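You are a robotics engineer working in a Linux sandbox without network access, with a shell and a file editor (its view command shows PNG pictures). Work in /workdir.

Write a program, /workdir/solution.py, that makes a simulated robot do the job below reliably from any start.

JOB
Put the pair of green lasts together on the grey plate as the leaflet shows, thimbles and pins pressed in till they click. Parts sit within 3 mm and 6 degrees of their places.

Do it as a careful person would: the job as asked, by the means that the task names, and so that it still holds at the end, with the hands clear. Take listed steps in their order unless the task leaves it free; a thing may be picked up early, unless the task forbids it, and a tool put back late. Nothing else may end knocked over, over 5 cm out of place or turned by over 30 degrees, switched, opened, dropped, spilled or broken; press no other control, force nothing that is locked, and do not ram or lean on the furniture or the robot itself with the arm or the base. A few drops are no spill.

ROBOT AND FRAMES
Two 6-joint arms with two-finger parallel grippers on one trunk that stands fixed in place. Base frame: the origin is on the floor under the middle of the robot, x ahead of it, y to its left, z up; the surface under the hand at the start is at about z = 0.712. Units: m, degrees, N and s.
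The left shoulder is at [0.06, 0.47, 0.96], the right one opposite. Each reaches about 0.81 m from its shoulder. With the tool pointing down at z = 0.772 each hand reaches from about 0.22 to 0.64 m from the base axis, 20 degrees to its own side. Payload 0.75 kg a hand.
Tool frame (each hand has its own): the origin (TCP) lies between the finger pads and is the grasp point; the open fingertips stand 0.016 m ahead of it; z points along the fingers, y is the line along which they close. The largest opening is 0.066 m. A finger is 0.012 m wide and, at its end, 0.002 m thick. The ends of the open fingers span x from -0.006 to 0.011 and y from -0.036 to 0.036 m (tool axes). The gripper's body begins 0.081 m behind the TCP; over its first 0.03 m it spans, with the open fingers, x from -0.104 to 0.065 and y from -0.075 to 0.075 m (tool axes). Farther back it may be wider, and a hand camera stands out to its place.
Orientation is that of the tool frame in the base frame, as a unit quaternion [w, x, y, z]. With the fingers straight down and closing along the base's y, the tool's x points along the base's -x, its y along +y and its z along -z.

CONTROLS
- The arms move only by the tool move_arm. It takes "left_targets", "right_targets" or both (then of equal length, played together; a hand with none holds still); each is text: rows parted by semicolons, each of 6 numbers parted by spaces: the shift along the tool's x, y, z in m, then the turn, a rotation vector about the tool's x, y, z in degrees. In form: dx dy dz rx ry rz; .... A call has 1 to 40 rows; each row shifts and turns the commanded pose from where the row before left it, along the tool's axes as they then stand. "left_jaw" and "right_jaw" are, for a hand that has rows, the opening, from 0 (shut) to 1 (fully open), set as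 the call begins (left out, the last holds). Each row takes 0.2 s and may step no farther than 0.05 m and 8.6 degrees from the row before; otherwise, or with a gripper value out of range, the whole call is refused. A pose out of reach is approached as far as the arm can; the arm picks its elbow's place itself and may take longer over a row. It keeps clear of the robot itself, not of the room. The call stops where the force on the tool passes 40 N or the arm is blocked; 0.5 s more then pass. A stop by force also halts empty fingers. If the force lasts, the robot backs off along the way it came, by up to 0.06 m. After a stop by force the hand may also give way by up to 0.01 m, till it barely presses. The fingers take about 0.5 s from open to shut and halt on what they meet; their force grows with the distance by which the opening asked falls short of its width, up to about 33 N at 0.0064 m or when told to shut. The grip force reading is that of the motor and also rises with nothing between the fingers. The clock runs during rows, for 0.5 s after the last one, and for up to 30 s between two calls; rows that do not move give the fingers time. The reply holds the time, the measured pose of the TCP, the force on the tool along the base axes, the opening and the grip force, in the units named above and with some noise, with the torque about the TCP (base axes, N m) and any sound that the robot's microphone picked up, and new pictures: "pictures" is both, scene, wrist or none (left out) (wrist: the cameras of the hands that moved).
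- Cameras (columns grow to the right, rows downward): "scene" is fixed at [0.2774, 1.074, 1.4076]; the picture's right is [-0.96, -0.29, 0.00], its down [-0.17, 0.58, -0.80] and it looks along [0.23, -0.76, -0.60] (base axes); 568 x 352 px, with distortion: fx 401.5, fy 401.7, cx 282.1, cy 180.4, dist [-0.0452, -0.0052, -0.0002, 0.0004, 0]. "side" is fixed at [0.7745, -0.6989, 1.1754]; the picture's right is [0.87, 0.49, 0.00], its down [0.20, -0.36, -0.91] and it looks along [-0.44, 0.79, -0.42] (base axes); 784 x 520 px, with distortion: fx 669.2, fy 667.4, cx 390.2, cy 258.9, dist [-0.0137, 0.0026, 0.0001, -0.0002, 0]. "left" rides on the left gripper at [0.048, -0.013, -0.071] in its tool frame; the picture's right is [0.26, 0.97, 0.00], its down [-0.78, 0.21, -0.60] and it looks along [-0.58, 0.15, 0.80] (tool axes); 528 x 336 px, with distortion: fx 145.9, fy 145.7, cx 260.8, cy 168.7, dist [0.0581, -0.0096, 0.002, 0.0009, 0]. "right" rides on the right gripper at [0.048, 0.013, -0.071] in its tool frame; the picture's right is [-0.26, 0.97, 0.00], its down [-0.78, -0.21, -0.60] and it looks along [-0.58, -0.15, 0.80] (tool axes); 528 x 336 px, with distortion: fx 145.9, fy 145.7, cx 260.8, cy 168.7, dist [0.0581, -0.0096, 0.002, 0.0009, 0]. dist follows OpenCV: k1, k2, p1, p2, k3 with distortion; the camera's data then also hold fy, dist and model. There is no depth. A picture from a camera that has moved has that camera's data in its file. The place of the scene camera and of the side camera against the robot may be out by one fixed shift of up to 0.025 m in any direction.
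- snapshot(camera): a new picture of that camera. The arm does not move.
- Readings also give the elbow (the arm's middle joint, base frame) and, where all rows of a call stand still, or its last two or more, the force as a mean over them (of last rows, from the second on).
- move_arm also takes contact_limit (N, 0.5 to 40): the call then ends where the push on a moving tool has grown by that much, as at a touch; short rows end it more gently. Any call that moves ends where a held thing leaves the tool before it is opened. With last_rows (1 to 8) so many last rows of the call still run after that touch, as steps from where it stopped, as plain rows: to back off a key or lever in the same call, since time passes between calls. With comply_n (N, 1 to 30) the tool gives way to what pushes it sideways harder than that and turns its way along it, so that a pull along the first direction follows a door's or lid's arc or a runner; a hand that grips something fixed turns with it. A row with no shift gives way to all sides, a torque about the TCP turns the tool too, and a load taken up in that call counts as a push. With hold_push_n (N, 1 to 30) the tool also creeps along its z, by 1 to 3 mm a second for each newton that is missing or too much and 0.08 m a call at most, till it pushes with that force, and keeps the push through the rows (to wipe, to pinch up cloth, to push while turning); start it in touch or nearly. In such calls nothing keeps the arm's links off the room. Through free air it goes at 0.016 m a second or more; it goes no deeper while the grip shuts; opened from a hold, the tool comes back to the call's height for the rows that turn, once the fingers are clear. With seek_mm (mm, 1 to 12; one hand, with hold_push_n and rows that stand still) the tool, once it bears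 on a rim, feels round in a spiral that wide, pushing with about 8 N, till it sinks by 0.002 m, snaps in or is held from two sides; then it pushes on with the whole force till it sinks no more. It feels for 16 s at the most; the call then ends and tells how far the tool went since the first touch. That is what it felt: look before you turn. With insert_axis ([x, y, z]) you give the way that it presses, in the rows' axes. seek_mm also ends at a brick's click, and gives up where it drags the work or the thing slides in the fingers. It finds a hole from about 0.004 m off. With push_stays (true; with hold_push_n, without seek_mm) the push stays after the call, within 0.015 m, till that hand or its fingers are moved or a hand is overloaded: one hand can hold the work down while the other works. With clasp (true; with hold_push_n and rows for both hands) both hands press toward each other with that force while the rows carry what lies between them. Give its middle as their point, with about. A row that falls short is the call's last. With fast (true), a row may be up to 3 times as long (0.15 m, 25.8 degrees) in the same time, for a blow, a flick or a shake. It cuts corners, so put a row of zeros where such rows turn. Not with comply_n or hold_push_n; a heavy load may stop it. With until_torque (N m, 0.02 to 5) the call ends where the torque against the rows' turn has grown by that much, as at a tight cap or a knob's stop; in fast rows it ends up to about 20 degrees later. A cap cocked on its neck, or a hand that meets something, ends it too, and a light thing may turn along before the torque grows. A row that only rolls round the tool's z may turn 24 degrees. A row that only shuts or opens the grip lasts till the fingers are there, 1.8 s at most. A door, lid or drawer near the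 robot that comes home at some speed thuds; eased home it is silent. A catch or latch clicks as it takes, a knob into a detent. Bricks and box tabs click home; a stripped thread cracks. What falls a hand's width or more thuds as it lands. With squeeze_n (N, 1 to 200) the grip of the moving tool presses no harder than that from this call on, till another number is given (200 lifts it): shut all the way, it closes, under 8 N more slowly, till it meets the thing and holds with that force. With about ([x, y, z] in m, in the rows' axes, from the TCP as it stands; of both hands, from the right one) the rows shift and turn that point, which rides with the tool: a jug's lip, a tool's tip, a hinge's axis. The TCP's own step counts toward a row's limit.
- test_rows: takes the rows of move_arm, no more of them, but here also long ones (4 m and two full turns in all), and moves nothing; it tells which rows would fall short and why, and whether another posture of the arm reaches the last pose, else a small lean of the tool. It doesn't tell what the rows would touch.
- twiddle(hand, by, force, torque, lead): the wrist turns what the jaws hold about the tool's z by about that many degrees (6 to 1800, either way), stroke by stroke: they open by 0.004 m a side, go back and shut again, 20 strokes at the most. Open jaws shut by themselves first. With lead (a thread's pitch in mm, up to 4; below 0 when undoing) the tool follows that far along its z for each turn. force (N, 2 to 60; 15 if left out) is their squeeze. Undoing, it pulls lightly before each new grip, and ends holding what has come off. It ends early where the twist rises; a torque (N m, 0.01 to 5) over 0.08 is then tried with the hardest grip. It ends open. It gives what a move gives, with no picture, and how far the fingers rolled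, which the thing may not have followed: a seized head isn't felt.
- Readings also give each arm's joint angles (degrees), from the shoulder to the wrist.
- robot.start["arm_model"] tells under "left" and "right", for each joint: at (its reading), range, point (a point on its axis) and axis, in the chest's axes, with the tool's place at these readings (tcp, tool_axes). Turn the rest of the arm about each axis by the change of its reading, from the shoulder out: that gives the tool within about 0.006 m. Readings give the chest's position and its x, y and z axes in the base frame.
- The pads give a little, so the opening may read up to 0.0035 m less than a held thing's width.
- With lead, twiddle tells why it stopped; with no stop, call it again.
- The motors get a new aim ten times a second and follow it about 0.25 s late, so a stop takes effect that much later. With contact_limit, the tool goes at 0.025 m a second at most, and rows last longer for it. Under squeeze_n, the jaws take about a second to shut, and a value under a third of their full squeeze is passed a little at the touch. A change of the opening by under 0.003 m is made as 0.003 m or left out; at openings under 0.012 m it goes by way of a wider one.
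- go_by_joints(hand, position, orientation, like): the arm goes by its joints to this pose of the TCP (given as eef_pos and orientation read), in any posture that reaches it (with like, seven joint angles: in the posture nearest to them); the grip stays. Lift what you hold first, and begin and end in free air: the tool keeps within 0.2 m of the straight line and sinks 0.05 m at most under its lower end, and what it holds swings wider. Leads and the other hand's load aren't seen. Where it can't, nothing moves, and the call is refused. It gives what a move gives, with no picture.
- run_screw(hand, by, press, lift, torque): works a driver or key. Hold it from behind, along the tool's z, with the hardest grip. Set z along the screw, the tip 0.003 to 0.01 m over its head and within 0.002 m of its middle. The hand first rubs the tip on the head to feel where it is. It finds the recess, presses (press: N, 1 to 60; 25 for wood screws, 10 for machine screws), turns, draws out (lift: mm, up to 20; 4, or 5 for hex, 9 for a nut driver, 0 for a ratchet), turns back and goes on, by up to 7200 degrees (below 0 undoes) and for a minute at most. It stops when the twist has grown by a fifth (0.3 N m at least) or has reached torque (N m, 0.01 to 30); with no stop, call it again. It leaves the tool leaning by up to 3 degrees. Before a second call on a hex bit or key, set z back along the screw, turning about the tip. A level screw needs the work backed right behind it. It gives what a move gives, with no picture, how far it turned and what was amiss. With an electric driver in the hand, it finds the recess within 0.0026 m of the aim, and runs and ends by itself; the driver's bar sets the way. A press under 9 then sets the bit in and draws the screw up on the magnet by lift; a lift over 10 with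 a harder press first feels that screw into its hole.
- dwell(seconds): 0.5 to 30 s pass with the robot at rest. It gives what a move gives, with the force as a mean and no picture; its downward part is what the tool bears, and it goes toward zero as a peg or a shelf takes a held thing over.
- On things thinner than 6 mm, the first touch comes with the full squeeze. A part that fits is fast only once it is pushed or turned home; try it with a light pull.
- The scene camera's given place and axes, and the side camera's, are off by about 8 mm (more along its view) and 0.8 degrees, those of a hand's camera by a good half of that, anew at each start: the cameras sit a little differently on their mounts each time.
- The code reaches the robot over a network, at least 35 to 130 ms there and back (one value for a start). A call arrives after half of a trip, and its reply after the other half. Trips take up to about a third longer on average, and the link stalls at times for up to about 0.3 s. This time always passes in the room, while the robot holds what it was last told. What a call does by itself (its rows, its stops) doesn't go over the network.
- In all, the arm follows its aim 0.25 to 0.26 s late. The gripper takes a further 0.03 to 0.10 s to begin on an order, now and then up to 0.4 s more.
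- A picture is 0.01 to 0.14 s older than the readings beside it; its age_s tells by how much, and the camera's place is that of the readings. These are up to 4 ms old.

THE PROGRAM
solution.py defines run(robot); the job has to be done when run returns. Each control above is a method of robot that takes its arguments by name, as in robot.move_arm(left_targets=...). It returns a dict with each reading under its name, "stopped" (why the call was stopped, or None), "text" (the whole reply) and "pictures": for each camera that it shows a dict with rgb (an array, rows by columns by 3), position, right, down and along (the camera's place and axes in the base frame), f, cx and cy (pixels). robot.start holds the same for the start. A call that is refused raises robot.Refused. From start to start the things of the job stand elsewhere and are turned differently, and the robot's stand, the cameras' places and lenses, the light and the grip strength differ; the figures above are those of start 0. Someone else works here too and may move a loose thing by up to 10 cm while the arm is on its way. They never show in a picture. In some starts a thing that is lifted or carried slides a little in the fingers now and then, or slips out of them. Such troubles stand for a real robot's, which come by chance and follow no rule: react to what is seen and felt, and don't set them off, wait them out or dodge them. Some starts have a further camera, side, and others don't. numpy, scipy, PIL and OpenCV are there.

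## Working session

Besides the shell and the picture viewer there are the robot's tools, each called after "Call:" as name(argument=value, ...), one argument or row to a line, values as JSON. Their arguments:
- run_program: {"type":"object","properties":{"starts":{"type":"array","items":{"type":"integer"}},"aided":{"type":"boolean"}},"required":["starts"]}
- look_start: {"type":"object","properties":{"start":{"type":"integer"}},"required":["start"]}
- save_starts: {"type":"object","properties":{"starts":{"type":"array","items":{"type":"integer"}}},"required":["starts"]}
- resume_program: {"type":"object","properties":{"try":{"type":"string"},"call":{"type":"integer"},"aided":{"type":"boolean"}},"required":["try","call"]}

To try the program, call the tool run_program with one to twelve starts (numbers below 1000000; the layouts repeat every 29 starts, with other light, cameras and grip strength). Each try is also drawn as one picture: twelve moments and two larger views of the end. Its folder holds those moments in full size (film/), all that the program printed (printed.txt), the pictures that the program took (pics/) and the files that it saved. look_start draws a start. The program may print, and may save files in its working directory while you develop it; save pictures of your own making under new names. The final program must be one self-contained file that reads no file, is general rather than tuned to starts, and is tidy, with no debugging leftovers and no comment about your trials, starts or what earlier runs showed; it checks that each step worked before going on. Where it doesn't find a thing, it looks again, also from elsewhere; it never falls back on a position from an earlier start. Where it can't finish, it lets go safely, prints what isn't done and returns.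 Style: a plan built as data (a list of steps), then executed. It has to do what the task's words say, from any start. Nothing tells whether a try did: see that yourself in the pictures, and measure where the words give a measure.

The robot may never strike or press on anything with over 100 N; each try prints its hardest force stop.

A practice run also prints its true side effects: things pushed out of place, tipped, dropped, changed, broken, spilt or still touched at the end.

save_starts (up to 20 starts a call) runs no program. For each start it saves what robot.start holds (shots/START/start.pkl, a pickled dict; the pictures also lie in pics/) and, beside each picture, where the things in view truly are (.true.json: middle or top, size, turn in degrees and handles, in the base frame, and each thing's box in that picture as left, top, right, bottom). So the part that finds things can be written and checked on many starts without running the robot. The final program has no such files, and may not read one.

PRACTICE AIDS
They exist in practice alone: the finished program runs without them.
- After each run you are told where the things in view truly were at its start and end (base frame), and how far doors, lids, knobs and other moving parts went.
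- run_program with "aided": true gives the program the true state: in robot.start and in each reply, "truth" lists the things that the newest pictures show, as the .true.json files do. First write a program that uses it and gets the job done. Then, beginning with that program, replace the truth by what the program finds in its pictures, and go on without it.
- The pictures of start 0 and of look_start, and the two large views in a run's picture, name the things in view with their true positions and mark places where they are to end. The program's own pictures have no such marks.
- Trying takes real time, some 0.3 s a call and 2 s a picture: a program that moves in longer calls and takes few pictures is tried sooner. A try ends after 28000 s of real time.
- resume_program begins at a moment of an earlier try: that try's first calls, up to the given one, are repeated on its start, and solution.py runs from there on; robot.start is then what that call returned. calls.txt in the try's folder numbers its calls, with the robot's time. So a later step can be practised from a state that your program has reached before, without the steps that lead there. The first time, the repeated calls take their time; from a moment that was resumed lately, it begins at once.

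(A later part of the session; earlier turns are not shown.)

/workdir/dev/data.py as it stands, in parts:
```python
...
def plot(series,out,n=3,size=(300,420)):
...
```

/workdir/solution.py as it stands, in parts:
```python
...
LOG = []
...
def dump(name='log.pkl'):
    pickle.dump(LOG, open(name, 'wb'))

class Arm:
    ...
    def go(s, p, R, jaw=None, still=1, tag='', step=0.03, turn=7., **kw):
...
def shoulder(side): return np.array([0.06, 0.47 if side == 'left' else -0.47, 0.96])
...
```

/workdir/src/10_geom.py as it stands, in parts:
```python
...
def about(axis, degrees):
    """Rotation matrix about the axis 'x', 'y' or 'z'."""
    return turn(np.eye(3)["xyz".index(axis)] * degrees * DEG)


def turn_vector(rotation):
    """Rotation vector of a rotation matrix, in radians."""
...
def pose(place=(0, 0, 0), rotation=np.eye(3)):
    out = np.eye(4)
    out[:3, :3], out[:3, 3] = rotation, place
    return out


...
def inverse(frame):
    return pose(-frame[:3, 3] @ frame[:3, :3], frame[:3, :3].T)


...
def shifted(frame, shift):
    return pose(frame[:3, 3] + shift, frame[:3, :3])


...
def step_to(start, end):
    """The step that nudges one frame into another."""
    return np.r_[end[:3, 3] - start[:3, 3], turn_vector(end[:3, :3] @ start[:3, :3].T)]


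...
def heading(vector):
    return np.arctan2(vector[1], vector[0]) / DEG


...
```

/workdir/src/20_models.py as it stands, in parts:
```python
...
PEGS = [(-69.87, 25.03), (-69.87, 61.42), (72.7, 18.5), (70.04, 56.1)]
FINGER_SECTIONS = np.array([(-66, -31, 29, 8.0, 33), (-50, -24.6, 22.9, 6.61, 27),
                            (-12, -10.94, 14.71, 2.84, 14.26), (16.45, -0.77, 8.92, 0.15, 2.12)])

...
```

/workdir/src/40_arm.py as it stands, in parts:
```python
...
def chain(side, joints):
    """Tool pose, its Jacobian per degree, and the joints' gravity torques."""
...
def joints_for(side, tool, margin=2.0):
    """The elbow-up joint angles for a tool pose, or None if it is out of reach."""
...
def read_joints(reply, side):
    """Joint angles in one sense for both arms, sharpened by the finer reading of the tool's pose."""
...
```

View /workdir/tmp/a.png

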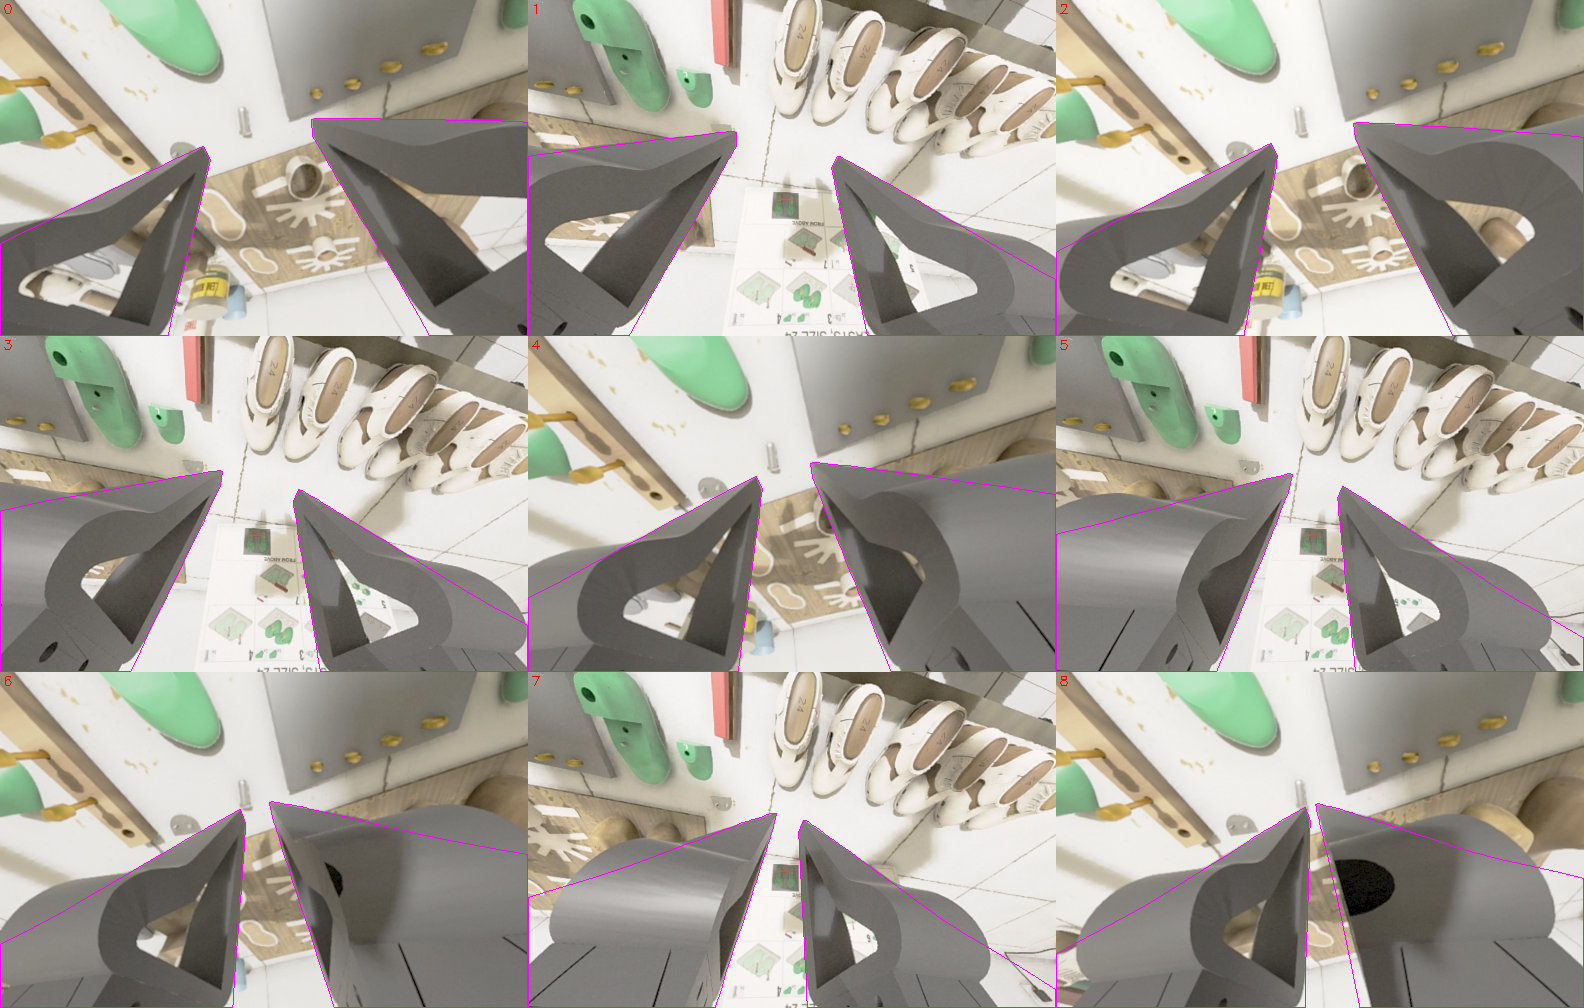

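```bash
cd /workdir; python3 - <<'E'
s=open('src/20_models.py').read()
s=s.replace("""FINGER_SECTIONS = np.array([(-66, -31, 29, 8.0, 33), (-50, -24.6, 22.9, 6.61, 27),
                            (-12, -10.94, 14.71, 2.84, 14.26), (16.45, -0.77, 8.92, 0.15, 2.12)])""","""# Sections of a finger: depth along the tool, its extent in x, and its extent in y beyond the jaw.
FINGER_SECTIONS = np.array([(-68, -31, 31, 8.0, 54), (-57, -29, 30, 7.3, 50), (-50, -24.6, 22.9, 6.61, 27),
                            (-12, -10.94, 14.71, 2.84, 14.26), (16.45, -0.77, 8.92, 0.15, 2.12)])""")
open('src/20_models.py','w').write(s)
E
cat > dev/build.py <<'E'
import sys,glob
src=''.join(open(f).read() for f in sorted(glob.glob('/workdir/src/[0-9]*.py')))
for f in sys.argv[1:]: src+='\n\n'+open(f).read()
open('/workdir/solution.py','w').write(src)
compile(src,'solution.py','exec'); print(len(src.splitlines()),'lines')
E
cat > dev/m1.py <<'E'
import pickle
np.set_printoptions(precision=2,suppress=True,linewidth=200)
def run(robot):
    rng=np.random.default_rng(1); LOG=[]
    for side in('left','right'):
        q=read_joints(robot.start,side); 
        def send(aims,cur,tag,still=0):
            rows=[]
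            for a in aims:
                A,B=chain(side,cur)[0],chain(side,a)[0]; d=inverse(A)@B
                n=int(max(1,np.ceil(np.linalg.norm(d[:3,3])/.04),np.ceil(np.abs(a-cur).max()/5),np.ceil(np.linalg.norm(turn_vector(d[:3,:3]))/DEG/7)))
                P=[chain(side,cur+(a-cur)*k/n)[0] for k in range(n+1)]
                for u,v in zip(P,P[1:]):
                    d=inverse(u)@v; rows.append(np.r_[d[:3,3],turn_vector(d[:3,:3])/DEG])
                cur=a
            rows+=[np.zeros(6)]*still
            for i in range(0,len(rows),40):
                r=robot.move_arm(**{side+'_targets':'; '.join(' '.join(f'{v:.6f}' for v in x) for x in rows[i:i+40])})
            if r['stopped']: print(r['stopped'])
            qq=read_joints(r,side); LOG.append((side,tag,cur,qq,r['time'],r[side+'_ft_force'])); return qq
        T=chain(side,q)[0]; T=pose((.33,.3*SIGN[side],.93),about('y',180)); aim=joints_for(side,T)
        r=robot.go_by_joints(hand=side,position=T[:3,3].tolist(),orientation=[0,0,1,0])
        print(r['text'][:300],list(r)); q=read_joints(r,side); print('lag after joints',aim-q)
        way=np.ones(6); extra=np.zeros((2,6))
        def lag(q,way):
            t=abs(chain(side,q)[2][1])
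            return np.where(way>0,[.18,.6,.5,.2,.22,.2]+extra[0],[-.18,-max(.4,.28*t-.6),-.4,-.2,-.22,-.2]+extra[1])
        def step(goal,tag,far=False,still=0):
            nonlocal q,aim,way
            d=goal-q; go=np.abs(d)>.05; w=np.where(go,np.sign(d),way)
            new=np.where(go,goal+lag(goal,w),aim)
            q2=send([new],aim,tag,still); aim=new
            moved=(q2-q)*w>.04; e=(aim-q2)-lag(q2,w)
            for j in range(6):
                if go[j]: extra[int(w[j]<0),j]+=e[j]*(.7 if moved[j] else 1)
            q,way=q2,w
        for n in range(9):
            while True:
                p=(rng.uniform(.27,.55),SIGN[side]*rng.uniform(-.1 if n%2 else .1,.4),rng.uniform(.86,.9))
                hd=heading(np.array(p)-shoulder(side))
                T=pose(p,about('z',hd)@about('y',-rng.choice([0,0,20,45]))@about('z',rng.uniform(-90,90))@about('y',180))
                if p[1]*SIGN[side]<.1 and p[0]<.4: continue
                g=joints_for(side,T,4)
                if g is not None and joints_for(side,shifted(T,-UP*.03),4) is not None: break
            E=[]
            for k in range(4):
                step(g,'far' if k==0 else 'settle'); E.append(np.linalg.norm(step_to(T,chain(side,q)[0])[:3])*1e3)
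                if k==0:
                    q2=send([aim],aim,'wait'); print('  creep',q2-q,end=' '); q=q2
            D=[]
            for h in(-3,-6,-9,-12,-15,-12,-9,-6):
                U=shifted(T,UP*h*MM); step(joints_for(side,U),'glide'); D.append(step_to(U,chain(side,q)[0])[:3]*1e3)
            D=np.array(D); print(side,n,np.array(E),'lat',np.hypot(D[:,0],D[:,1]).round(1),'z',D[:,2].round(1))
        step(joints_for(side,pose((.27,.36*SIGN[side],1.0),about('y',180))),'far')
    pickle.dump(LOG,open('log.pkl','wb'))
E
python3 dev/build.py dev/m1.py
```

```text
536 lines
```

Call:
run_program(
  starts=[0,11],
)

```text
start 0: the program ran to its end; ended at 227 s after 238 calls; force stops 0; side effects: none; picture: runs/009_start0/film.png
truly, at the start (base frame, m): heel plate middle [0.535, 0.26, 0.718], turned 24.0 degrees; left last body middle [0.449, 0.161, 0.744], turned 1.0 degrees; left instep block middle [0.445, 0.239, 0.727], turned 3.0 degrees; heel plate middle [0.333, -0.005, 0.718], turned -8.0 degrees; right last body middle [0.422, -0.118, 0.744], turned 1.0 degrees; right instep block middle [0.457, -0.199, 0.727], turned 1.0 degrees; pair tie middle [0.4, 0.308, 0.734], turned -2.0 degrees; steel thimble middle [0.533, -0.179, 0.719], turned 14.0 degrees; brass pin middle [0.437, -0.306, 0.745], turned -101.0 degrees; steel thimble middle [0.324, -0.207, 0.719], turned 143.0 degrees; brass pin middle [0.48, -0.314, 0.745], turned -101.0 degrees; pairing plate middle [0.454, 0.02, 0.727], turned -90.0 degrees; pin rack middle [0.459, -0.31, 0.723], turned -101.0 degrees; tie rest middle [0.4, 0.308, 0.723], turned -2.0 degrees; heel strap middle [0.356, 0.404, 0.765], turned to 0.0 degrees (shut 0.0, open 150.0); right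 shoe last middle [0.407, 0.403, 0.748], turned -2.0 degrees
truly, at the end (base frame, m): heel plate middle [0.535, 0.26, 0.718], turned 24.0 degrees; left last body middle [0.383, 0.174, 0.744], turned 5.0 degrees; left instep block middle [0.445, 0.239, 0.727], turned 3.0 degrees; heel plate middle [0.333, -0.005, 0.718], turned -8.0 degrees; right last body middle [0.422, -0.118, 0.744], turned 1.0 degrees; right instep block middle [0.457, -0.199, 0.727], turned 1.0 degrees; pair tie middle [0.4, 0.308, 0.734], turned -2.0 degrees; steel thimble middle [0.533, -0.179, 0.719], turned 14.0 degrees; brass pin middle [0.437, -0.306, 0.745], turned -101.0 degrees; steel thimble middle [0.324, -0.207, 0.719], turned 143.0 degrees; brass pin middle [0.48, -0.314, 0.745], turned -101.0 degrees; heel strap middle [0.356, 0.404, 0.765], turned to 0.0 degrees (shut 0.0, open 150.0); heel strap middle [0.356, 0.485, 0.765], turned to 0.0 degrees (shut 0.0, open 150.0); right shoe last middle [0.407, 0.403, 0.748], turned -2.0 degrees; tie rest middle [0.4, 0.308, 0.723], turned -2.0 degrees; left shoe last middle [0.407, 0.484, 0.748], turned 0.0 degrees
truly, parts that move: heel strap turns from 0 (shut) to 150 (open) degrees: 0 at the start, 0 to 0 on the way, 0 at the end; heel strap turns from 0 (shut) to 150 (open) degrees: 0 at the start, 0 to 0 on the way, 0 at the end; heel strap turns from 0 (shut) to 150 (open) degrees: 0 at the start, 0 to 0 on the way, 0 at the end
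0.6 -1.5  0.1 -1.3 -1.1  1.4  0.5 -0.1]
  creep [ 0.06  0.12 -0.11 -0.02 -0.01  0.09] left 7 [2.19 1.03 3.37 0.79] lat [0.9 0.4 0.5 0.8 0.5 0.6 0.1 1.4] z [ 0.9 -0.1 -0.4 -0.6  0.8  0.2 -0.1  1. ]
  creep [-0.28 -0.02  0.02  0.11 -0.   -0.17] left 8 [2.11 3.   0.48 2.23] lat [1.  0.2 0.1 1.1 1.3 0.5 0.8 1.3] z [-1.9 -0.6  0.1  0.5  0.8 -0.3 -1.9  1.8]
time: 116.1
left_eef_pos: [0.2744, 0.3635, 0.9997]
left_orientation: [0.005, -0.003, 1.0, 0.004]
left_ft_force: [3.5, -2.5, 0.3]
left_wrist_torque: [-0.03, -0.18, 0.03]
left_opening: 0.0659
left_grip_force: 0.0
left_joint angles: [26.9, -21.6, 0.0, 123.4, -0.7, 77.9, 27.3]
left_elbow: [0.0109, 0.495 ['stopped', 'text', 'time', 'left_eef_pos', 'left_orientation', 'left_ft_force', 'left_wrist_torque', 'left_opening', 'left_grip_force', 'left_joint angles', 'left_elbow', 'right_eef_pos', 'right_orientation', 'right_ft_force', 'right_wrist_torque', 'right_opening', 'right_grip_force', 'right_joint angles', 'right_elbow', 'chest position', 'chest axes', 'pictures']
lag after joints [-0.2  -1.77  0.1   0.09 -0.07 -0.05]
  creep [-0.04  0.09 -0.08 -0.    0.01 -0.08] right 0 [7.62 5.29 3.58 1.31] lat [2.  1.6 0.5 1.8 1.2 1.1 0.8 0.6] z [-1.3 -1.2 -1.4 -0.7 -0.4  1.3  1.6  0.4]
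  creep [-0.01  0.04 -0.05 -0.    0.02  0.1 ] right 1 [2.17 1.98 2.35 1.52] lat [1.  0.4 0.3 1.3 0.6 1.7 0.3 0.8] z [ 0.8 -1.2  0.6 -1.1 -0.3  1.9  0.4 -0.4]
  creep [ 0.09  0.26 -0.52  0.02  0.5  -0.13] right 2 [1.8  0.62 1.07 1.11] lat [0.3 0.3 0.3 0.3 0.1 1.9 0.5 0.7] z [-2.9 -0.9  0.8  0.7  0.5  4.6  3.2 -0.4]
  creep [ 0.04 -0.   -0.03 -0.29 -0.12  0.41] right 3 [6.48 1.26 0.94 6.2 ] lat [2.  0.3 2.8 1.4 4.5 0.3 1.3 0.9] z [-5.7 -1.4 -0.2 -3.5  6.3  0.9 -0.3  1.8]
  creep [-0.06 -0.15  0.17  0.01  0.26 -0.02] right 4 [1.75 2.77 1.04 1.82] lat [1.2 1.2 1.1 0.9 0.8 1.3 0.2 0.4] z [-0.4 -1.7  0.9 -1.5  1.3  0.6  1.   0.7]
  creep [-0.06  0.07 -0.08  0.01  0.12 -0.13] right 5 [2.44 1.64 1.76 1.13] lat [0.8 0.9 0.1 0.3 1.2 3.7 3.5 2. ] z [-1.4 -1.7 -0.2  0.1 -0.9 -3.4  3.4  0.9]
  creep [ 0.   -0.02  0.06  0.   -0.02  0.  ] right 6 [2.47 2.57 1.42 1.73] lat [0.9 1.1 0.8 0.8 0.8 3.2 2.  0.2] z [-1.8 -0.8  0.7  0.1  0.4  0.8  0.7  0.8]
  creep [ 0.05 -0.01 -0.06  0.04 -0.03  0.22] right 7 [6.81 4.56 2.08 2.21] lat [1.6 3.1 2.5 0.8 1.  1.4 1.3 1.4] z [-0.6 -1.2 -1.3  0.  -0.   0.8  0.4  2.4]
  creep [ 0.01 -0.16  0.22  0.    0.01  0.  ] right 8 [2.36 1.38 0.81 1.  ] lat [1.7 1.1 0.6 0.  0.1 2.1 0.9 1. ] z [-0.4 -0.7  0.6  0.9  0.1 -0.1  0.1  0.1]

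start 11: the program ran to its end; ended at 227 s after 238 calls; force stops 0; side effects: none; picture: runs/009_start11/film.png
truly, at the start (base frame, m): heel plate middle [0.452, 0.287, 0.718], turned -169.0 degrees; left last body middle [0.365, 0.175, 0.744], turned 2.0 degrees; left instep block middle [0.384, 0.25, 0.727], turned 2.0 degrees; heel plate middle [0.438, -0.22, 0.718], turned -11.0 degrees; right last body middle [0.3, -0.161, 0.743], turned 16.0 degrees; right instep block middle [0.329, -0.351, 0.727], turned 138.0 degrees; pair tie middle [0.278, 0.302, 0.734], turned -1.0 degrees; steel thimble middle [0.425, -0.125, 0.719], turned -114.0 degrees; brass pin middle [0.332, -0.275, 0.745], turned -90.0 degrees; steel thimble middle [0.244, -0.26, 0.719], turned 155.0 degrees; brass pin middle [0.376, -0.275, 0.745], turned -90.0 degrees; pin rack middle [0.354, -0.275, 0.723], turned -90.0 degrees; pairing plate middle [0.354, 0.02, 0.727], turned -90.0 degrees; right shoe last middle [0.585, 0.181, 0.749], turned 3.0 degrees; left shoe last middle [0.59, 0.089, 0.749], turned -3.0 degrees; tie rest middle [0.278, 0.302, 0.723], turned -1.0 degrees
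truly, at the end (base frame, m): heel plate middle [0.452, 0.287, 0.718], turned -169.0 degrees; left last body middle [0.365, 0.175, 0.744], turned 2.0 degrees; left instep block middle [0.384, 0.25, 0.727], turned 2.0 degrees; heel plate middle [0.438, -0.22, 0.718], turned -11.0 degrees; right last body middle [0.3, -0.161, 0.743], turned 16.0 degrees; right instep block middle [0.329, -0.351, 0.727], turned 138.0 degrees; pair tie middle [0.278, 0.302, 0.734], turned -1.0 degrees; steel thimble middle [0.425, -0.125, 0.719], turned -114.0 degrees; brass pin middle [0.332, -0.275, 0.745], turned -90.0 degrees; steel thimble middle [0.244, -0.26, 0.719], turned 155.0 degrees; brass pin middle [0.376, -0.275, 0.745], turned -90.0 degrees; heel strap middle [0.256, 0.404, 0.765], turned to 0.0 degrees (shut 0.0, open 150.0); right shoe last middle [0.307, 0.403, 0.748], turned -2.0 degrees; heel strap middle [0.256, 0.485, 0.765], turned to 0.0 degrees (shut 0.0, open 150.0); right lasted sandal middle [0.307, 0.401, 0.747], turned -2.0 degrees; tie rest middle [0.278, 0.302, 0.723], turned -1.0 degrees
truly, parts that move: heel strap turns from 0 (shut) to 150 (open) degrees: 0 at the start, 0 to 0 on the way, 0 at the end; heel strap turns from 0 (shut) to 150 (open) degrees: 0 at the start, 0 to 0 on the way, 0 at the end; heel strap turns from 0 (shut) to 150 (open) degrees: 0 at the start, 0 to 0 on the way, 0 at the end
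0.3 -0.6  0.1 -0.3  0.3  0.6  0.9 -0.1]
  creep [ 0.07  0.13 -0.12 -0.01 -0.02  0.09] left 7 [0.58 0.78 0.47 0.95] lat [0.3 0.3 0.5 0.4 0.9 0.6 0.6 0.3] z [-0.2 -0.3  0.2  0.  -1.2 -0.2  0.   0.3]
  creep [-0.01 -0.04  0.02  0.01 -0.04 -0.  ] left 8 [1.44 1.35 0.78 0.86] lat [1.1 1.  2.1 1.2 0.4 1.1 0.8 1.5] z [ 0.5 -0.4 -0.1 -0.1  0.5  0.1  0.8 -0.2]
time: 115.7
left_eef_pos: [0.2691, 0.3584, 0.9991]
left_orientation: [0.001, 0.003, 1.0, -0.003]
left_ft_force: [4.6, -3.7, 0.3]
left_wrist_torque: [-0.05, -0.15, -0.01]
left_opening: 0.066
left_grip_force: 0.0
left_joint angles: [27.9, -22.0, 0.0, 123.8, 0.2, 78.0, 27.5]
left_elbow: [0.0089, 0.4969 ['stopped', 'text', 'time', 'left_eef_pos', 'left_orientation', 'left_ft_force', 'left_wrist_torque', 'left_opening', 'left_grip_force', 'left_joint angles', 'left_elbow', 'right_eef_pos', 'right_orientation', 'right_ft_force', 'right_wrist_torque', 'right_opening', 'right_grip_force', 'right_joint angles', 'right_elbow', 'chest position', 'chest axes', 'pictures']
lag after joints [-0.19 -1.87  0.26  0.01 -0.33 -0.35]
  creep [-0.03  0.12 -0.2  -0.08 -0.02 -0.11] right 0 [8.77 6.36 2.55 1.57] lat [3.2 0.7 0.8 0.4 0.3 1.2 0.5 0.7] z [-2.5 -1.1 -0.3  0.3  0.5 -1.4 -0.2  0.8]
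  creep [-0.06  0.01 -0.   -0.   -0.01 -0.02] right 1 [1.04 1.18 1.04 1.23] lat [1.3 0.3 0.6 1.1 0.1 2.1 1.2 1.2] z [ 1.2  0.1 -0.6 -0.5 -0.6  0.6  1.6 -0.3]
  creep [-0.    0.06 -0.14  0.01  0.11 -0.07] right 2 [0.99 0.82 0.49 1.35] lat [0.7 0.6 0.3 1.5 1.5 1.4 0.9 0.1] z [-0.6 -0.   0.2  0.7 -2.7 -1.2  0.5 -0.1]
  creep [ 0.03  0.06 -0.08  0.08 -0.18  0.09] right 3 [2.39 0.79 0.95 0.42] lat [1.2 0.6 0.5 0.8 0.8 0.5 1.  0.9] z [ 1.3 -1.2 -1.1 -0.2 -0.2  0.3  2.  -0.7]
  creep [-0.03 -0.07  0.13  0.    0.18 -0.01] right 4 [1.95 0.93 1.62 2.32] lat [0.4 0.6 0.7 0.5 1.2 0.5 1.2 1.1] z [ 0.1  0.3  0.5 -0.9 -1.2  0.2  0.8  1.1]
  creep [-0.05  0.03 -0.08  0.01  0.29 -0.02] right 5 [0.52 0.88 1.27 0.64] lat [0.5 0.3 0.6 0.5 0.8 1.1 0.5 0.6] z [ 1.1 -0.5  0.  -2.   0.5 -0.7  0.1  0.6]
  creep [ 0.02  0.01  0.03  0.09  0.01 -0.44] right 6 [1.36 1.11 0.6  1.32] lat [0.8 0.2 0.8 0.9 0.5 1.3 0.9 0.6] z [ 1.1  0.5 -0.1  0.4  0.6 -1.2  0.2  0. ]
  creep [ 0.04  0.02 -0.02  0.03 -0.22  0.22] right 7 [2.58 2.01 2.16 2.59] lat [0.3 0.4 0.3 0.7 0.9 2.  0.3 1. ] z [ 0.2 -0.5 -0.5 -1.4  0.7 -2.9  1.6  0.2]
  creep [ 0.06 -0.07  0.21 -0.02 -0.02  0.03] right 8 [0.95 2.35 1.63 1.58] lat [0.3 0.6 0.3 0.5 0.2 0.7 0.8 0.8] z [ 1.  -0.2  0.2  0.1  0.  -0.3  1.6 -1.2]
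```

```bash
cd /workdir; ls -l --time-style=full-iso runs/*/printed.txt
```

```text
-rw-r--r-- 1 agent agent  1716 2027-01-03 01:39:10.776719248 +0000 runs/004_start0/printed.txt
-rw-r--r-- 1 agent agent  7851 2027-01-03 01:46:36.352738042 +0000 runs/005_start0/printed.txt
-rw-r--r-- 1 agent agent 12093 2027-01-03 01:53:50.792756366 +0000 runs/006_start11/printed.txt
-rw-r--r-- 1 agent agent  4074 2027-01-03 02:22:05.443966885 +0000 runs/007_start11/printed.txt
-rw-r--r-- 1 agent agent  6864 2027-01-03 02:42:49.856395417 +0000 runs/008_start11/printed.txt
-rw-r--r-- 1 agent agent  4283 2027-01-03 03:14:14.447358921 +0000 runs/009_start0/printed.txt
-rw-r--r-- 1 agent agent  4283 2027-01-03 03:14:17.135329074 +0000 runs/009_start11/printed.txt
```

```bash
cd /workdir; cat > tmp/t.py <<'E'
exec(open('/workdir/dev/lib.py').read())
L=pickle.load(open('runs/009_start0/log.pkl','rb'))
pa=pq=None
for side,tag,aim,q,t,F in L[118:118+56]:
    if pa is not None: print(f'{tag:6s}',(aim-pa).round(2),(q-pq).round(2),'lag',(aim-q).round(2))
    pa,pq=aim,q
E
python3 tmp/t.py
```

```text
wait   [0. 0. 0. 0. 0. 0.] [-0.04  0.09 -0.08 -0.    0.01 -0.08] lag [-0.18 -0.15 -0.74  0.18 -0.16 -0.41]
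settle [ 0.   -2.04 -0.29  0.    0.44 -0.2 ] [-0.04  0.02 -0.51  0.01  0.49 -0.42] lag [-0.14 -2.21 -0.53  0.17 -0.21 -0.2 ]
settle [ 0.   -0.76  1.19  0.   -0.39  0.6 ] [ 0.03 -0.63  0.53 -0.02 -0.47  0.19] lag [-0.17 -2.34  0.13  0.19 -0.13  0.21]
settle [ 0.   -0.1  -1.08  0.    0.    0.  ] [-0.02  0.01 -0.35  0.01  0.1   0.21] lag [-0.15 -2.45 -0.59  0.18 -0.23 -0.  ]
glide  [ 0.    2.71  1.03  0.   -0.45 -0.46] [-0.01  0.22  0.33 -0.01 -0.25 -0.  ] lag [-0.14  0.04  0.11  0.19 -0.43 -0.46]
glide  [ 0.    0.21  0.1   0.   -0.68 -0.2 ] [-0.01  0.31  0.12  0.01 -0.47 -0.29] lag [-0.14 -0.06  0.09  0.18 -0.64 -0.38]
glide  [ 0.    0.2   0.16  0.   -0.69  0.67] [-0.01  0.13  0.51  0.   -1.31  0.28] lag [-0.12  0.01 -0.26  0.18 -0.02  0.01]
glide  [ 0.36  0.31 -0.51  0.   -0.   -0.61] [ 0.25  0.3   0.    0.01  0.02 -0.  ] lag [-0.01  0.03 -0.77  0.17 -0.04 -0.59]
glide  [-0.39  0.31  0.    0.   -0.57 -0.19] [-0.06  0.5  -0.23  0.02 -0.03 -0.27] lag [-0.34 -0.17 -0.55  0.14 -0.59 -0.51]
glide  [-0.09 -2.78  0.   -0.4   0.61  0.66] [-0.11 -0.64  0.02 -0.43  0.03  0.39] lag [-0.33 -2.3  -0.57  0.18  0.   -0.24]
glide  [ 0.   -0.17 -0.38  0.38  0.52 -0.61] [-0.04 -0.37 -0.12  0.45  0.31 -0.33] lag [-0.29 -2.1  -0.83  0.12  0.21 -0.51]
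glide  [ 0.    0.   -0.23 -0.12  0.62  0.  ] [-0.1  -0.01 -0.39  0.06  0.79 -0.56] lag [-0.19 -2.1  -0.67 -0.06  0.03  0.04]
far    [-4.74  4.47 -4.26 -0.12  1.76 28.67] [-4.75  2.55 -3.92 -0.1   1.39 28.4 ] lag [-0.18 -0.17 -1.01 -0.08  0.4   0.32]
wait   [0. 0. 0. 0. 0. 0.] [-0.01  0.04 -0.05 -0.    0.02  0.1 ] lag [-0.17 -0.2  -0.96 -0.08  0.38  0.22]
settle [ 0.36 -2.16 -0.21  0.    0.23  0.32] [-0.    0.01 -0.55 -0.13  0.46  0.57] lag [ 0.2  -2.37 -0.62  0.05  0.16 -0.03]
settle [ 0.15 -0.1   0.77  0.2  -0.89 -0.7 ] [ 0.01  0.01 -0.    0.21 -0.3  -0.8 ] lag [ 0.34 -2.48  0.15  0.03 -0.43  0.06]
settle [ 0.15 -0.11  0.3  -0.21  0.79  0.55] [ 0.39 -0.12  0.48 -0.31 -0.1   0.51] lag [ 0.1  -2.47 -0.03  0.13  0.46  0.1 ]
glide  [-0.57  2.59  0.    0.14 -1.15  0.05] [-0.23  0.11  0.12  0.08 -0.59 -0.01] lag [-0.24  0.01 -0.16  0.19 -0.1   0.17]
glide  [ 0.    0.39  0.26  0.09 -0.2   0.08] [-0.03  0.5   0.26  0.03 -0.37  0.3 ] lag [-0.21 -0.1  -0.15  0.25  0.07 -0.05]
glide  [ 0.    0.24  0.    0.09 -0.26 -0.28] [ 0.01  0.12  0.06  0.01 -0.22  0.  ] lag [-0.22  0.02 -0.21  0.33  0.02 -0.33]
glide  [ 0.    0.35  0.25  0.09 -0.43 -0.22] [-0.03  0.6   0.01  0.4  -0.02 -0.32] lag [-0.19 -0.22  0.03  0.02 -0.39 -0.24]
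glide  [ 0.    0.14  0.3  -0.27 -0.86  0.35] [-0.04  0.07  0.37 -0.3  -1.11  0.04] lag [-0.15 -0.16 -0.04  0.06 -0.15  0.07]
glide  [ 0.4  -2.61 -0.91  0.    1.31  0.04] [ 0.05 -0.56 -0.19  0.06  1.23  0.07] lag [ 0.19 -2.21 -0.77 -0.01 -0.07  0.04]
glide  [ 0.    0.   -0.22 -0.01 -0.22  0.  ] [ 0.03 -0.02 -0.29 -0.08  0.11  0.09] lag [ 0.16 -2.19 -0.7   0.06 -0.4  -0.05]
glide  [ 0.   -0.36 -0.15  0.    0.77 -0.32] [ 0.03 -0.17 -0.21  0.11  0.27 -0.5 ] lag [ 0.13 -2.38 -0.65 -0.05  0.1   0.13]
far    [  3.19   6.2  -14.26  -0.    10.25 -31.79] [  2.99   3.79 -13.68  -0.09   9.71 -31.47] lag [ 0.32  0.03 -1.23  0.03  0.65 -0.19]
wait   [0. 0. 0. 0. 0. 0.] [ 0.09  0.26 -0.52  0.02  0.5  -0.13] lag [ 0.23 -0.23 -0.71  0.02  0.15 -0.07]
settle [ 0.   -2.38  0.    0.    0.   -0.14] [ 0.04 -0.02 -0.02 -0.01  0.08 -0.13] lag [ 0.2  -2.6  -0.69  0.03  0.07 -0.08]
settle [ 0.   -0.05  0.    0.    0.    0.  ] [-0.01 -0.02 -0.25 -0.02  0.12 -0.06] lag [ 0.2  -2.63 -0.44  0.04 -0.05 -0.02]
settle [ 0.    0.    0.65  0.   -0.49  0.17] [ 0.01  0.05  0.23  0.01 -0.42  0.  ] lag [ 0.2  -2.68 -0.02  0.03 -0.12  0.16]
glide  [ 0.    2.77  0.27  0.   -0.27  0.11] [-0.01  0.54  0.12  0.01 -0.2  -0.01] lag [ 0.21 -0.45  0.12  0.02 -0.19  0.27]
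glide  [ 0.   -2.4   0.37  0.   -0.46  0.12] [ 0.04 -0.01  0.22 -0.02 -0.29  0.02] lag [ 0.17 -2.84  0.27  0.04 -0.35  0.37]
glide  [ 0.    0.    0.39  0.   -0.57  0.1 ] [ 0.   -0.08  0.41 -0.   -0.48  0.39] lag [ 0.17 -2.76  0.25  0.04 -0.44  0.09]
glide  [ 0.    2.72  0.28  0.   -0.56 -0.47] [ 0.01  0.16  0.37 -0.   -0.69 -0.22] lag [ 0.16 -0.2   0.15  0.04 -0.31 -0.17]
glide  [ 0.    0.3   0.18  0.   -0.4  -0.05] [-0.02  0.21  0.28 -0.01 -0.51 -0.01] lag [ 0.18 -0.11  0.05  0.05 -0.19 -0.21]
glide  [ 0.   -2.82 -1.48  0.    1.28 -0.06] [-0.01 -0.04 -1.39  0.02  1.6  -0.35] lag [ 0.18 -2.89 -0.04  0.03 -0.52  0.08]
glide  [ 0.   -0.25  0.9   0.   -0.26  0.38] [-0.   -0.58  0.68  0.01 -0.43 -0.  ] lag [ 0.18 -2.55  0.18  0.02 -0.35  0.47]
glide  [ 0.    2.53 -0.69  0.    0.48  0.29] [ 0.08  0.09 -0.04 -0.02  0.23  0.6 ] lag [ 0.11 -0.12 -0.47  0.03 -0.09  0.16]
far    [ 33.35  12.14  -6.94   0.   -50.4   61.64] [ 33.43  11.83  -6.    -0.62 -49.89  62.37] lag [ 0.03  0.18 -1.41  0.66 -0.61 -0.57]
wait   [0. 0. 0. 0. 0. 0.] [ 0.04 -0.   -0.03 -0.29 -0.12  0.41] lag [-0.01  0.19 -1.38  0.95 -0.49 -0.97]
settle [-0.52  0.22 -0.66  0.05 -0.21 -0.26] [-0.35  0.35 -0.81  0.51 -0.41 -0.9 ] lag [-0.18  0.05 -1.23  0.5  -0.29 -0.33]
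settle [ 0.34  0.   -0.07  0.27  0.39 -0.23] [ 0.07  0.04 -0.1   0.79 -0.09 -0.7 ] lag [ 0.09  0.01 -1.2  -0.02  0.19  0.15]
settle [ 0.   -3.15  0.   -0.34  0.32 -0.09] [ 0.08  0.   -0.98 -1.28  0.69  1.02] lag [ 0.01 -3.15 -0.23  0.92 -0.18 -0.96]
glide  [-0.3   3.39  1.47  0.06 -0.94  0.36] [ 0.02  0.61  1.18  0.99 -0.69 -0.62] lag [-0.32 -0.36  0.06 -0.   -0.43  0.02]
glide  [-0.12 -2.93  0.    0.56 -0.43  0.  ] [-0.25  0.07 -0.26  0.87 -0.08 -0.21] lag [-0.19 -3.36  0.31 -0.32 -0.78  0.23]
glide  [ 0.41  3.19  0.15 -0.98 -0.64 -0.81] [-0.01  0.39 -0.17 -1.49 -0.63 -0.1 ] lag [ 0.23 -0.56  0.62  0.19 -0.8  -0.48]
glide  [ 0.14  0.    0.64  0.35 -0.47  0.29] [ 0.09  0.09  1.01  0.53 -0.8  -0.58] lag [ 0.28 -0.65  0.25  0.01 -0.47  0.39]
glide  [ 0.    0.34 -1.74  0.   -0.17  0.87] [ 0.03  0.19 -1.18  0.39 -0.2   0.6 ] lag [ 0.25 -0.5  -0.31 -0.38 -0.45  0.66]
glide  [ 0.   -3.18  1.47  0.01  0.86  0.19] [-0.   -0.34  0.6  -0.    0.81  0.3 ] lag [ 0.25 -3.34  0.57 -0.36 -0.39  0.55]
glide  [ 0.   -0.27  0.05 -0.4   0.16  0.  ] [-0.01 -0.42  0.41 -0.71  0.02  0.59] lag [ 0.27 -3.19  0.2  -0.05 -0.25 -0.04]
glide  [ 0.   -0.17 -1.19  0.38  0.42 -0.55] [ 0.01 -0.17 -0.64  0.6   0.55 -0.71] lag [ 0.25 -3.19 -0.34 -0.28 -0.38  0.11]
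far    [-10.23 -16.87  20.93  -0.16  22.29  10.29] [ -9.58 -17.45  20.43  -0.48  21.64  10.33] lag [-0.4  -2.61  0.15  0.05  0.26  0.08]
wait   [0. 0. 0. 0. 0. 0.] [-0.06 -0.15  0.17  0.01  0.26 -0.02] lag [-0.35 -2.47 -0.02  0.03  0.    0.1 ]
settle [-0.12  2.18 -0.71 -0.04  0.43 -0.47] [-0.31  0.    0.04 -0.2   0.14 -0.09] lag [-0.16 -0.29 -0.77  0.19  0.29 -0.29]
settle [ 0.62  0.2  -0.35  0.38  0.15 -0.26] [ 0.27  0.2  -0.29  0.3   0.31 -0.4 ] lag [ 0.19 -0.3  -0.83  0.28  0.12 -0.15]
```

```bash
cd /workdir; cat > dev/m2.py <<'E'
import pickle
np.set_printoptions(precision=2,suppress=True,linewidth=200)
def run(robot):
    LOG=[]; side='left'
    T=pose((.40,.1,.86),about('y',180)); cur=joints_for(side,T)
    robot.go_by_joints(hand='right',position=[.27,-.36,1.0],orientation=[0,0,1,0])
    r=robot.go_by_joints(hand=side,position=T[:3,3].tolist(),orientation=[0,0,1,0])
    def send(a,tag,n=1,still=0):
        nonlocal cur
        P=[chain(side,cur+(a-cur)*k/n)[0] for k in range(n+1)]; rows=[]
        for u,v in zip(P,P[1:]):
            d=inverse(u)@v; rows.append(np.r_[d[:3,3],turn_vector(d[:3,:3])/DEG])
        cur=a; rows+=[np.zeros(6)]*still
        r=robot.move_arm(**{side+'_targets':'; '.join(' '.join(f'{v:.7f}' for v in x) for x in rows)})
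        LOG.append((tag,cur,read_joints(r,side),r['time'],r[side+'_ft_force']))
    for k in range(4): send(cur,'wait')
    for j,st,n in((0,.05,16),(1,.15,24),(2,.1,20),(4,.1,16)):
        for s in(1,-1):
            for k in range(n): send(cur+np.eye(6)[j]*st*s,f'j{j}')
        for k in range(2): send(cur,f'j{j}')
    for tag,n,still,st in(('z1',1,0,1),('z2',1,2,2),('z4',4,0,2)):
        send(joints_for(side,shifted(chain(side,cur)[0],UP*.04)),'up',3)
        send(joints_for(side,shifted(chain(side,cur)[0],-UP*.025)),'up',3)
        for k in range(14): send(joints_for(side,shifted(chain(side,cur)[0],-UP*st*MM)),tag,n,still)
    pickle.dump(LOG,open('log.pkl','wb'))
E
python3 dev/build.py dev/m2.py
```

```text
506 lines
```

Call:
run_program(
  starts=[0],
)

```text
start 0: the program ran to its end; ended at 186 s after 214 calls; force stops 0; side effects: none; picture: runs/010_start0/film.png
truly, at the start (base frame, m): heel plate middle [0.535, 0.26, 0.718], turned 24.0 degrees; left last body middle [0.449, 0.161, 0.744], turned 1.0 degrees; left instep block middle [0.445, 0.239, 0.727], turned 3.0 degrees; heel plate middle [0.333, -0.005, 0.718], turned -8.0 degrees; right last body middle [0.422, -0.118, 0.744], turned 1.0 degrees; right instep block middle [0.457, -0.199, 0.727], turned 1.0 degrees; pair tie middle [0.4, 0.308, 0.734], turned -2.0 degrees; steel thimble middle [0.533, -0.179, 0.719], turned 14.0 degrees; brass pin middle [0.437, -0.306, 0.745], turned -101.0 degrees; steel thimble middle [0.324, -0.207, 0.719], turned 143.0 degrees; brass pin middle [0.48, -0.314, 0.745], turned -101.0 degrees; pairing plate middle [0.454, 0.02, 0.727], turned -90.0 degrees; pin rack middle [0.459, -0.31, 0.723], turned -101.0 degrees; tie rest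 middle [0.4, 0.308, 0.723], turned -2.0 degrees; heel strap middle [0.356, 0.404, 0.765], turned to 0.0 degrees (shut 0.0, open 150.0); right shoe last middle [0.407, 0.403, 0.748], turned -2.0 degrees
truly, at the end (base frame, m): heel plate middle [0.535, 0.26, 0.718], turned 24.0 degrees; left last body middle [0.449, 0.161, 0.744], turned 1.0 degrees; left instep block middle [0.445, 0.239, 0.727], turned 3.0 degrees; heel plate middle [0.333, -0.005, 0.718], turned -8.0 degrees; right last body middle [0.422, -0.118, 0.744], turned 1.0 degrees; right instep block middle [0.457, -0.199, 0.727], turned 1.0 degrees; pair tie middle [0.4, 0.308, 0.734], turned -2.0 degrees; steel thimble middle [0.533, -0.179, 0.719], turned 14.0 degrees; brass pin middle [0.437, -0.306, 0.745], turned -101.0 degrees; steel thimble middle [0.324, -0.207, 0.719], turned 143.0 degrees; brass pin middle [0.48, -0.314, 0.745], turned -101.0 degrees; pairing plate middle [0.454, 0.02, 0.727], turned -90.0 degrees; tie rest middle [0.4, 0.308, 0.723], turned -2.0 degrees; left shoe last middle [0.69, 0.089, 0.749], turned -3.0 degrees; right shoe last middle [0.685, 0.181, 0.749], turned 3.0 degrees; heel strap middle [0.356, 0.404, 0.765], turned to 0.0 degrees (shut 0.0, open 150.0)
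truly, parts that move: heel strap turns from 0 (shut) to 150 (open) degrees: 0 at the start, 0 to 0 on the way, 0 at the end
```

```bash
cd /workdir; cat > tmp/t.py <<'E'
exec(open('/workdir/dev/lib.py').read())
L=pickle.load(open('runs/010_start0/log.pkl','rb'))
S=[]
for tag in('j0','j1','j2','j4','z1','z2','z4'):
    A=np.array([l[1] for l in L if l[0]==tag]); Q=np.array([l[2] for l in L if l[0]==tag]); k=np.arange(len(A))
    S.append((tag+' lag',[(k,(A-Q)[:,j]) for j in range(6)]))
    if tag[0]=='j': j=int(tag[1]); S.append((tag+' q',[(k,(Q-Q[0])[:,i]) for i in range(6)]+[(k,(A-A[0])[:,j],0)]))
print([ (l[1]-l[2]).round(2) for l in L[:4]])
plot(S,'tmp/a.png',4,(300,400))
E
python3 tmp/t.py
```

```text
[array([ 0.19, -0.38, -0.57, -0.01, -0.37,  0.02]), array([ 0.19, -0.38, -0.57, -0.01, -0.37,  0.02]), array([ 0.19, -0.38, -0.57, -0.01, -0.37,  0.02]), array([ 0.19, -0.39, -0.56, -0.02, -0.37,  0.02])]
```

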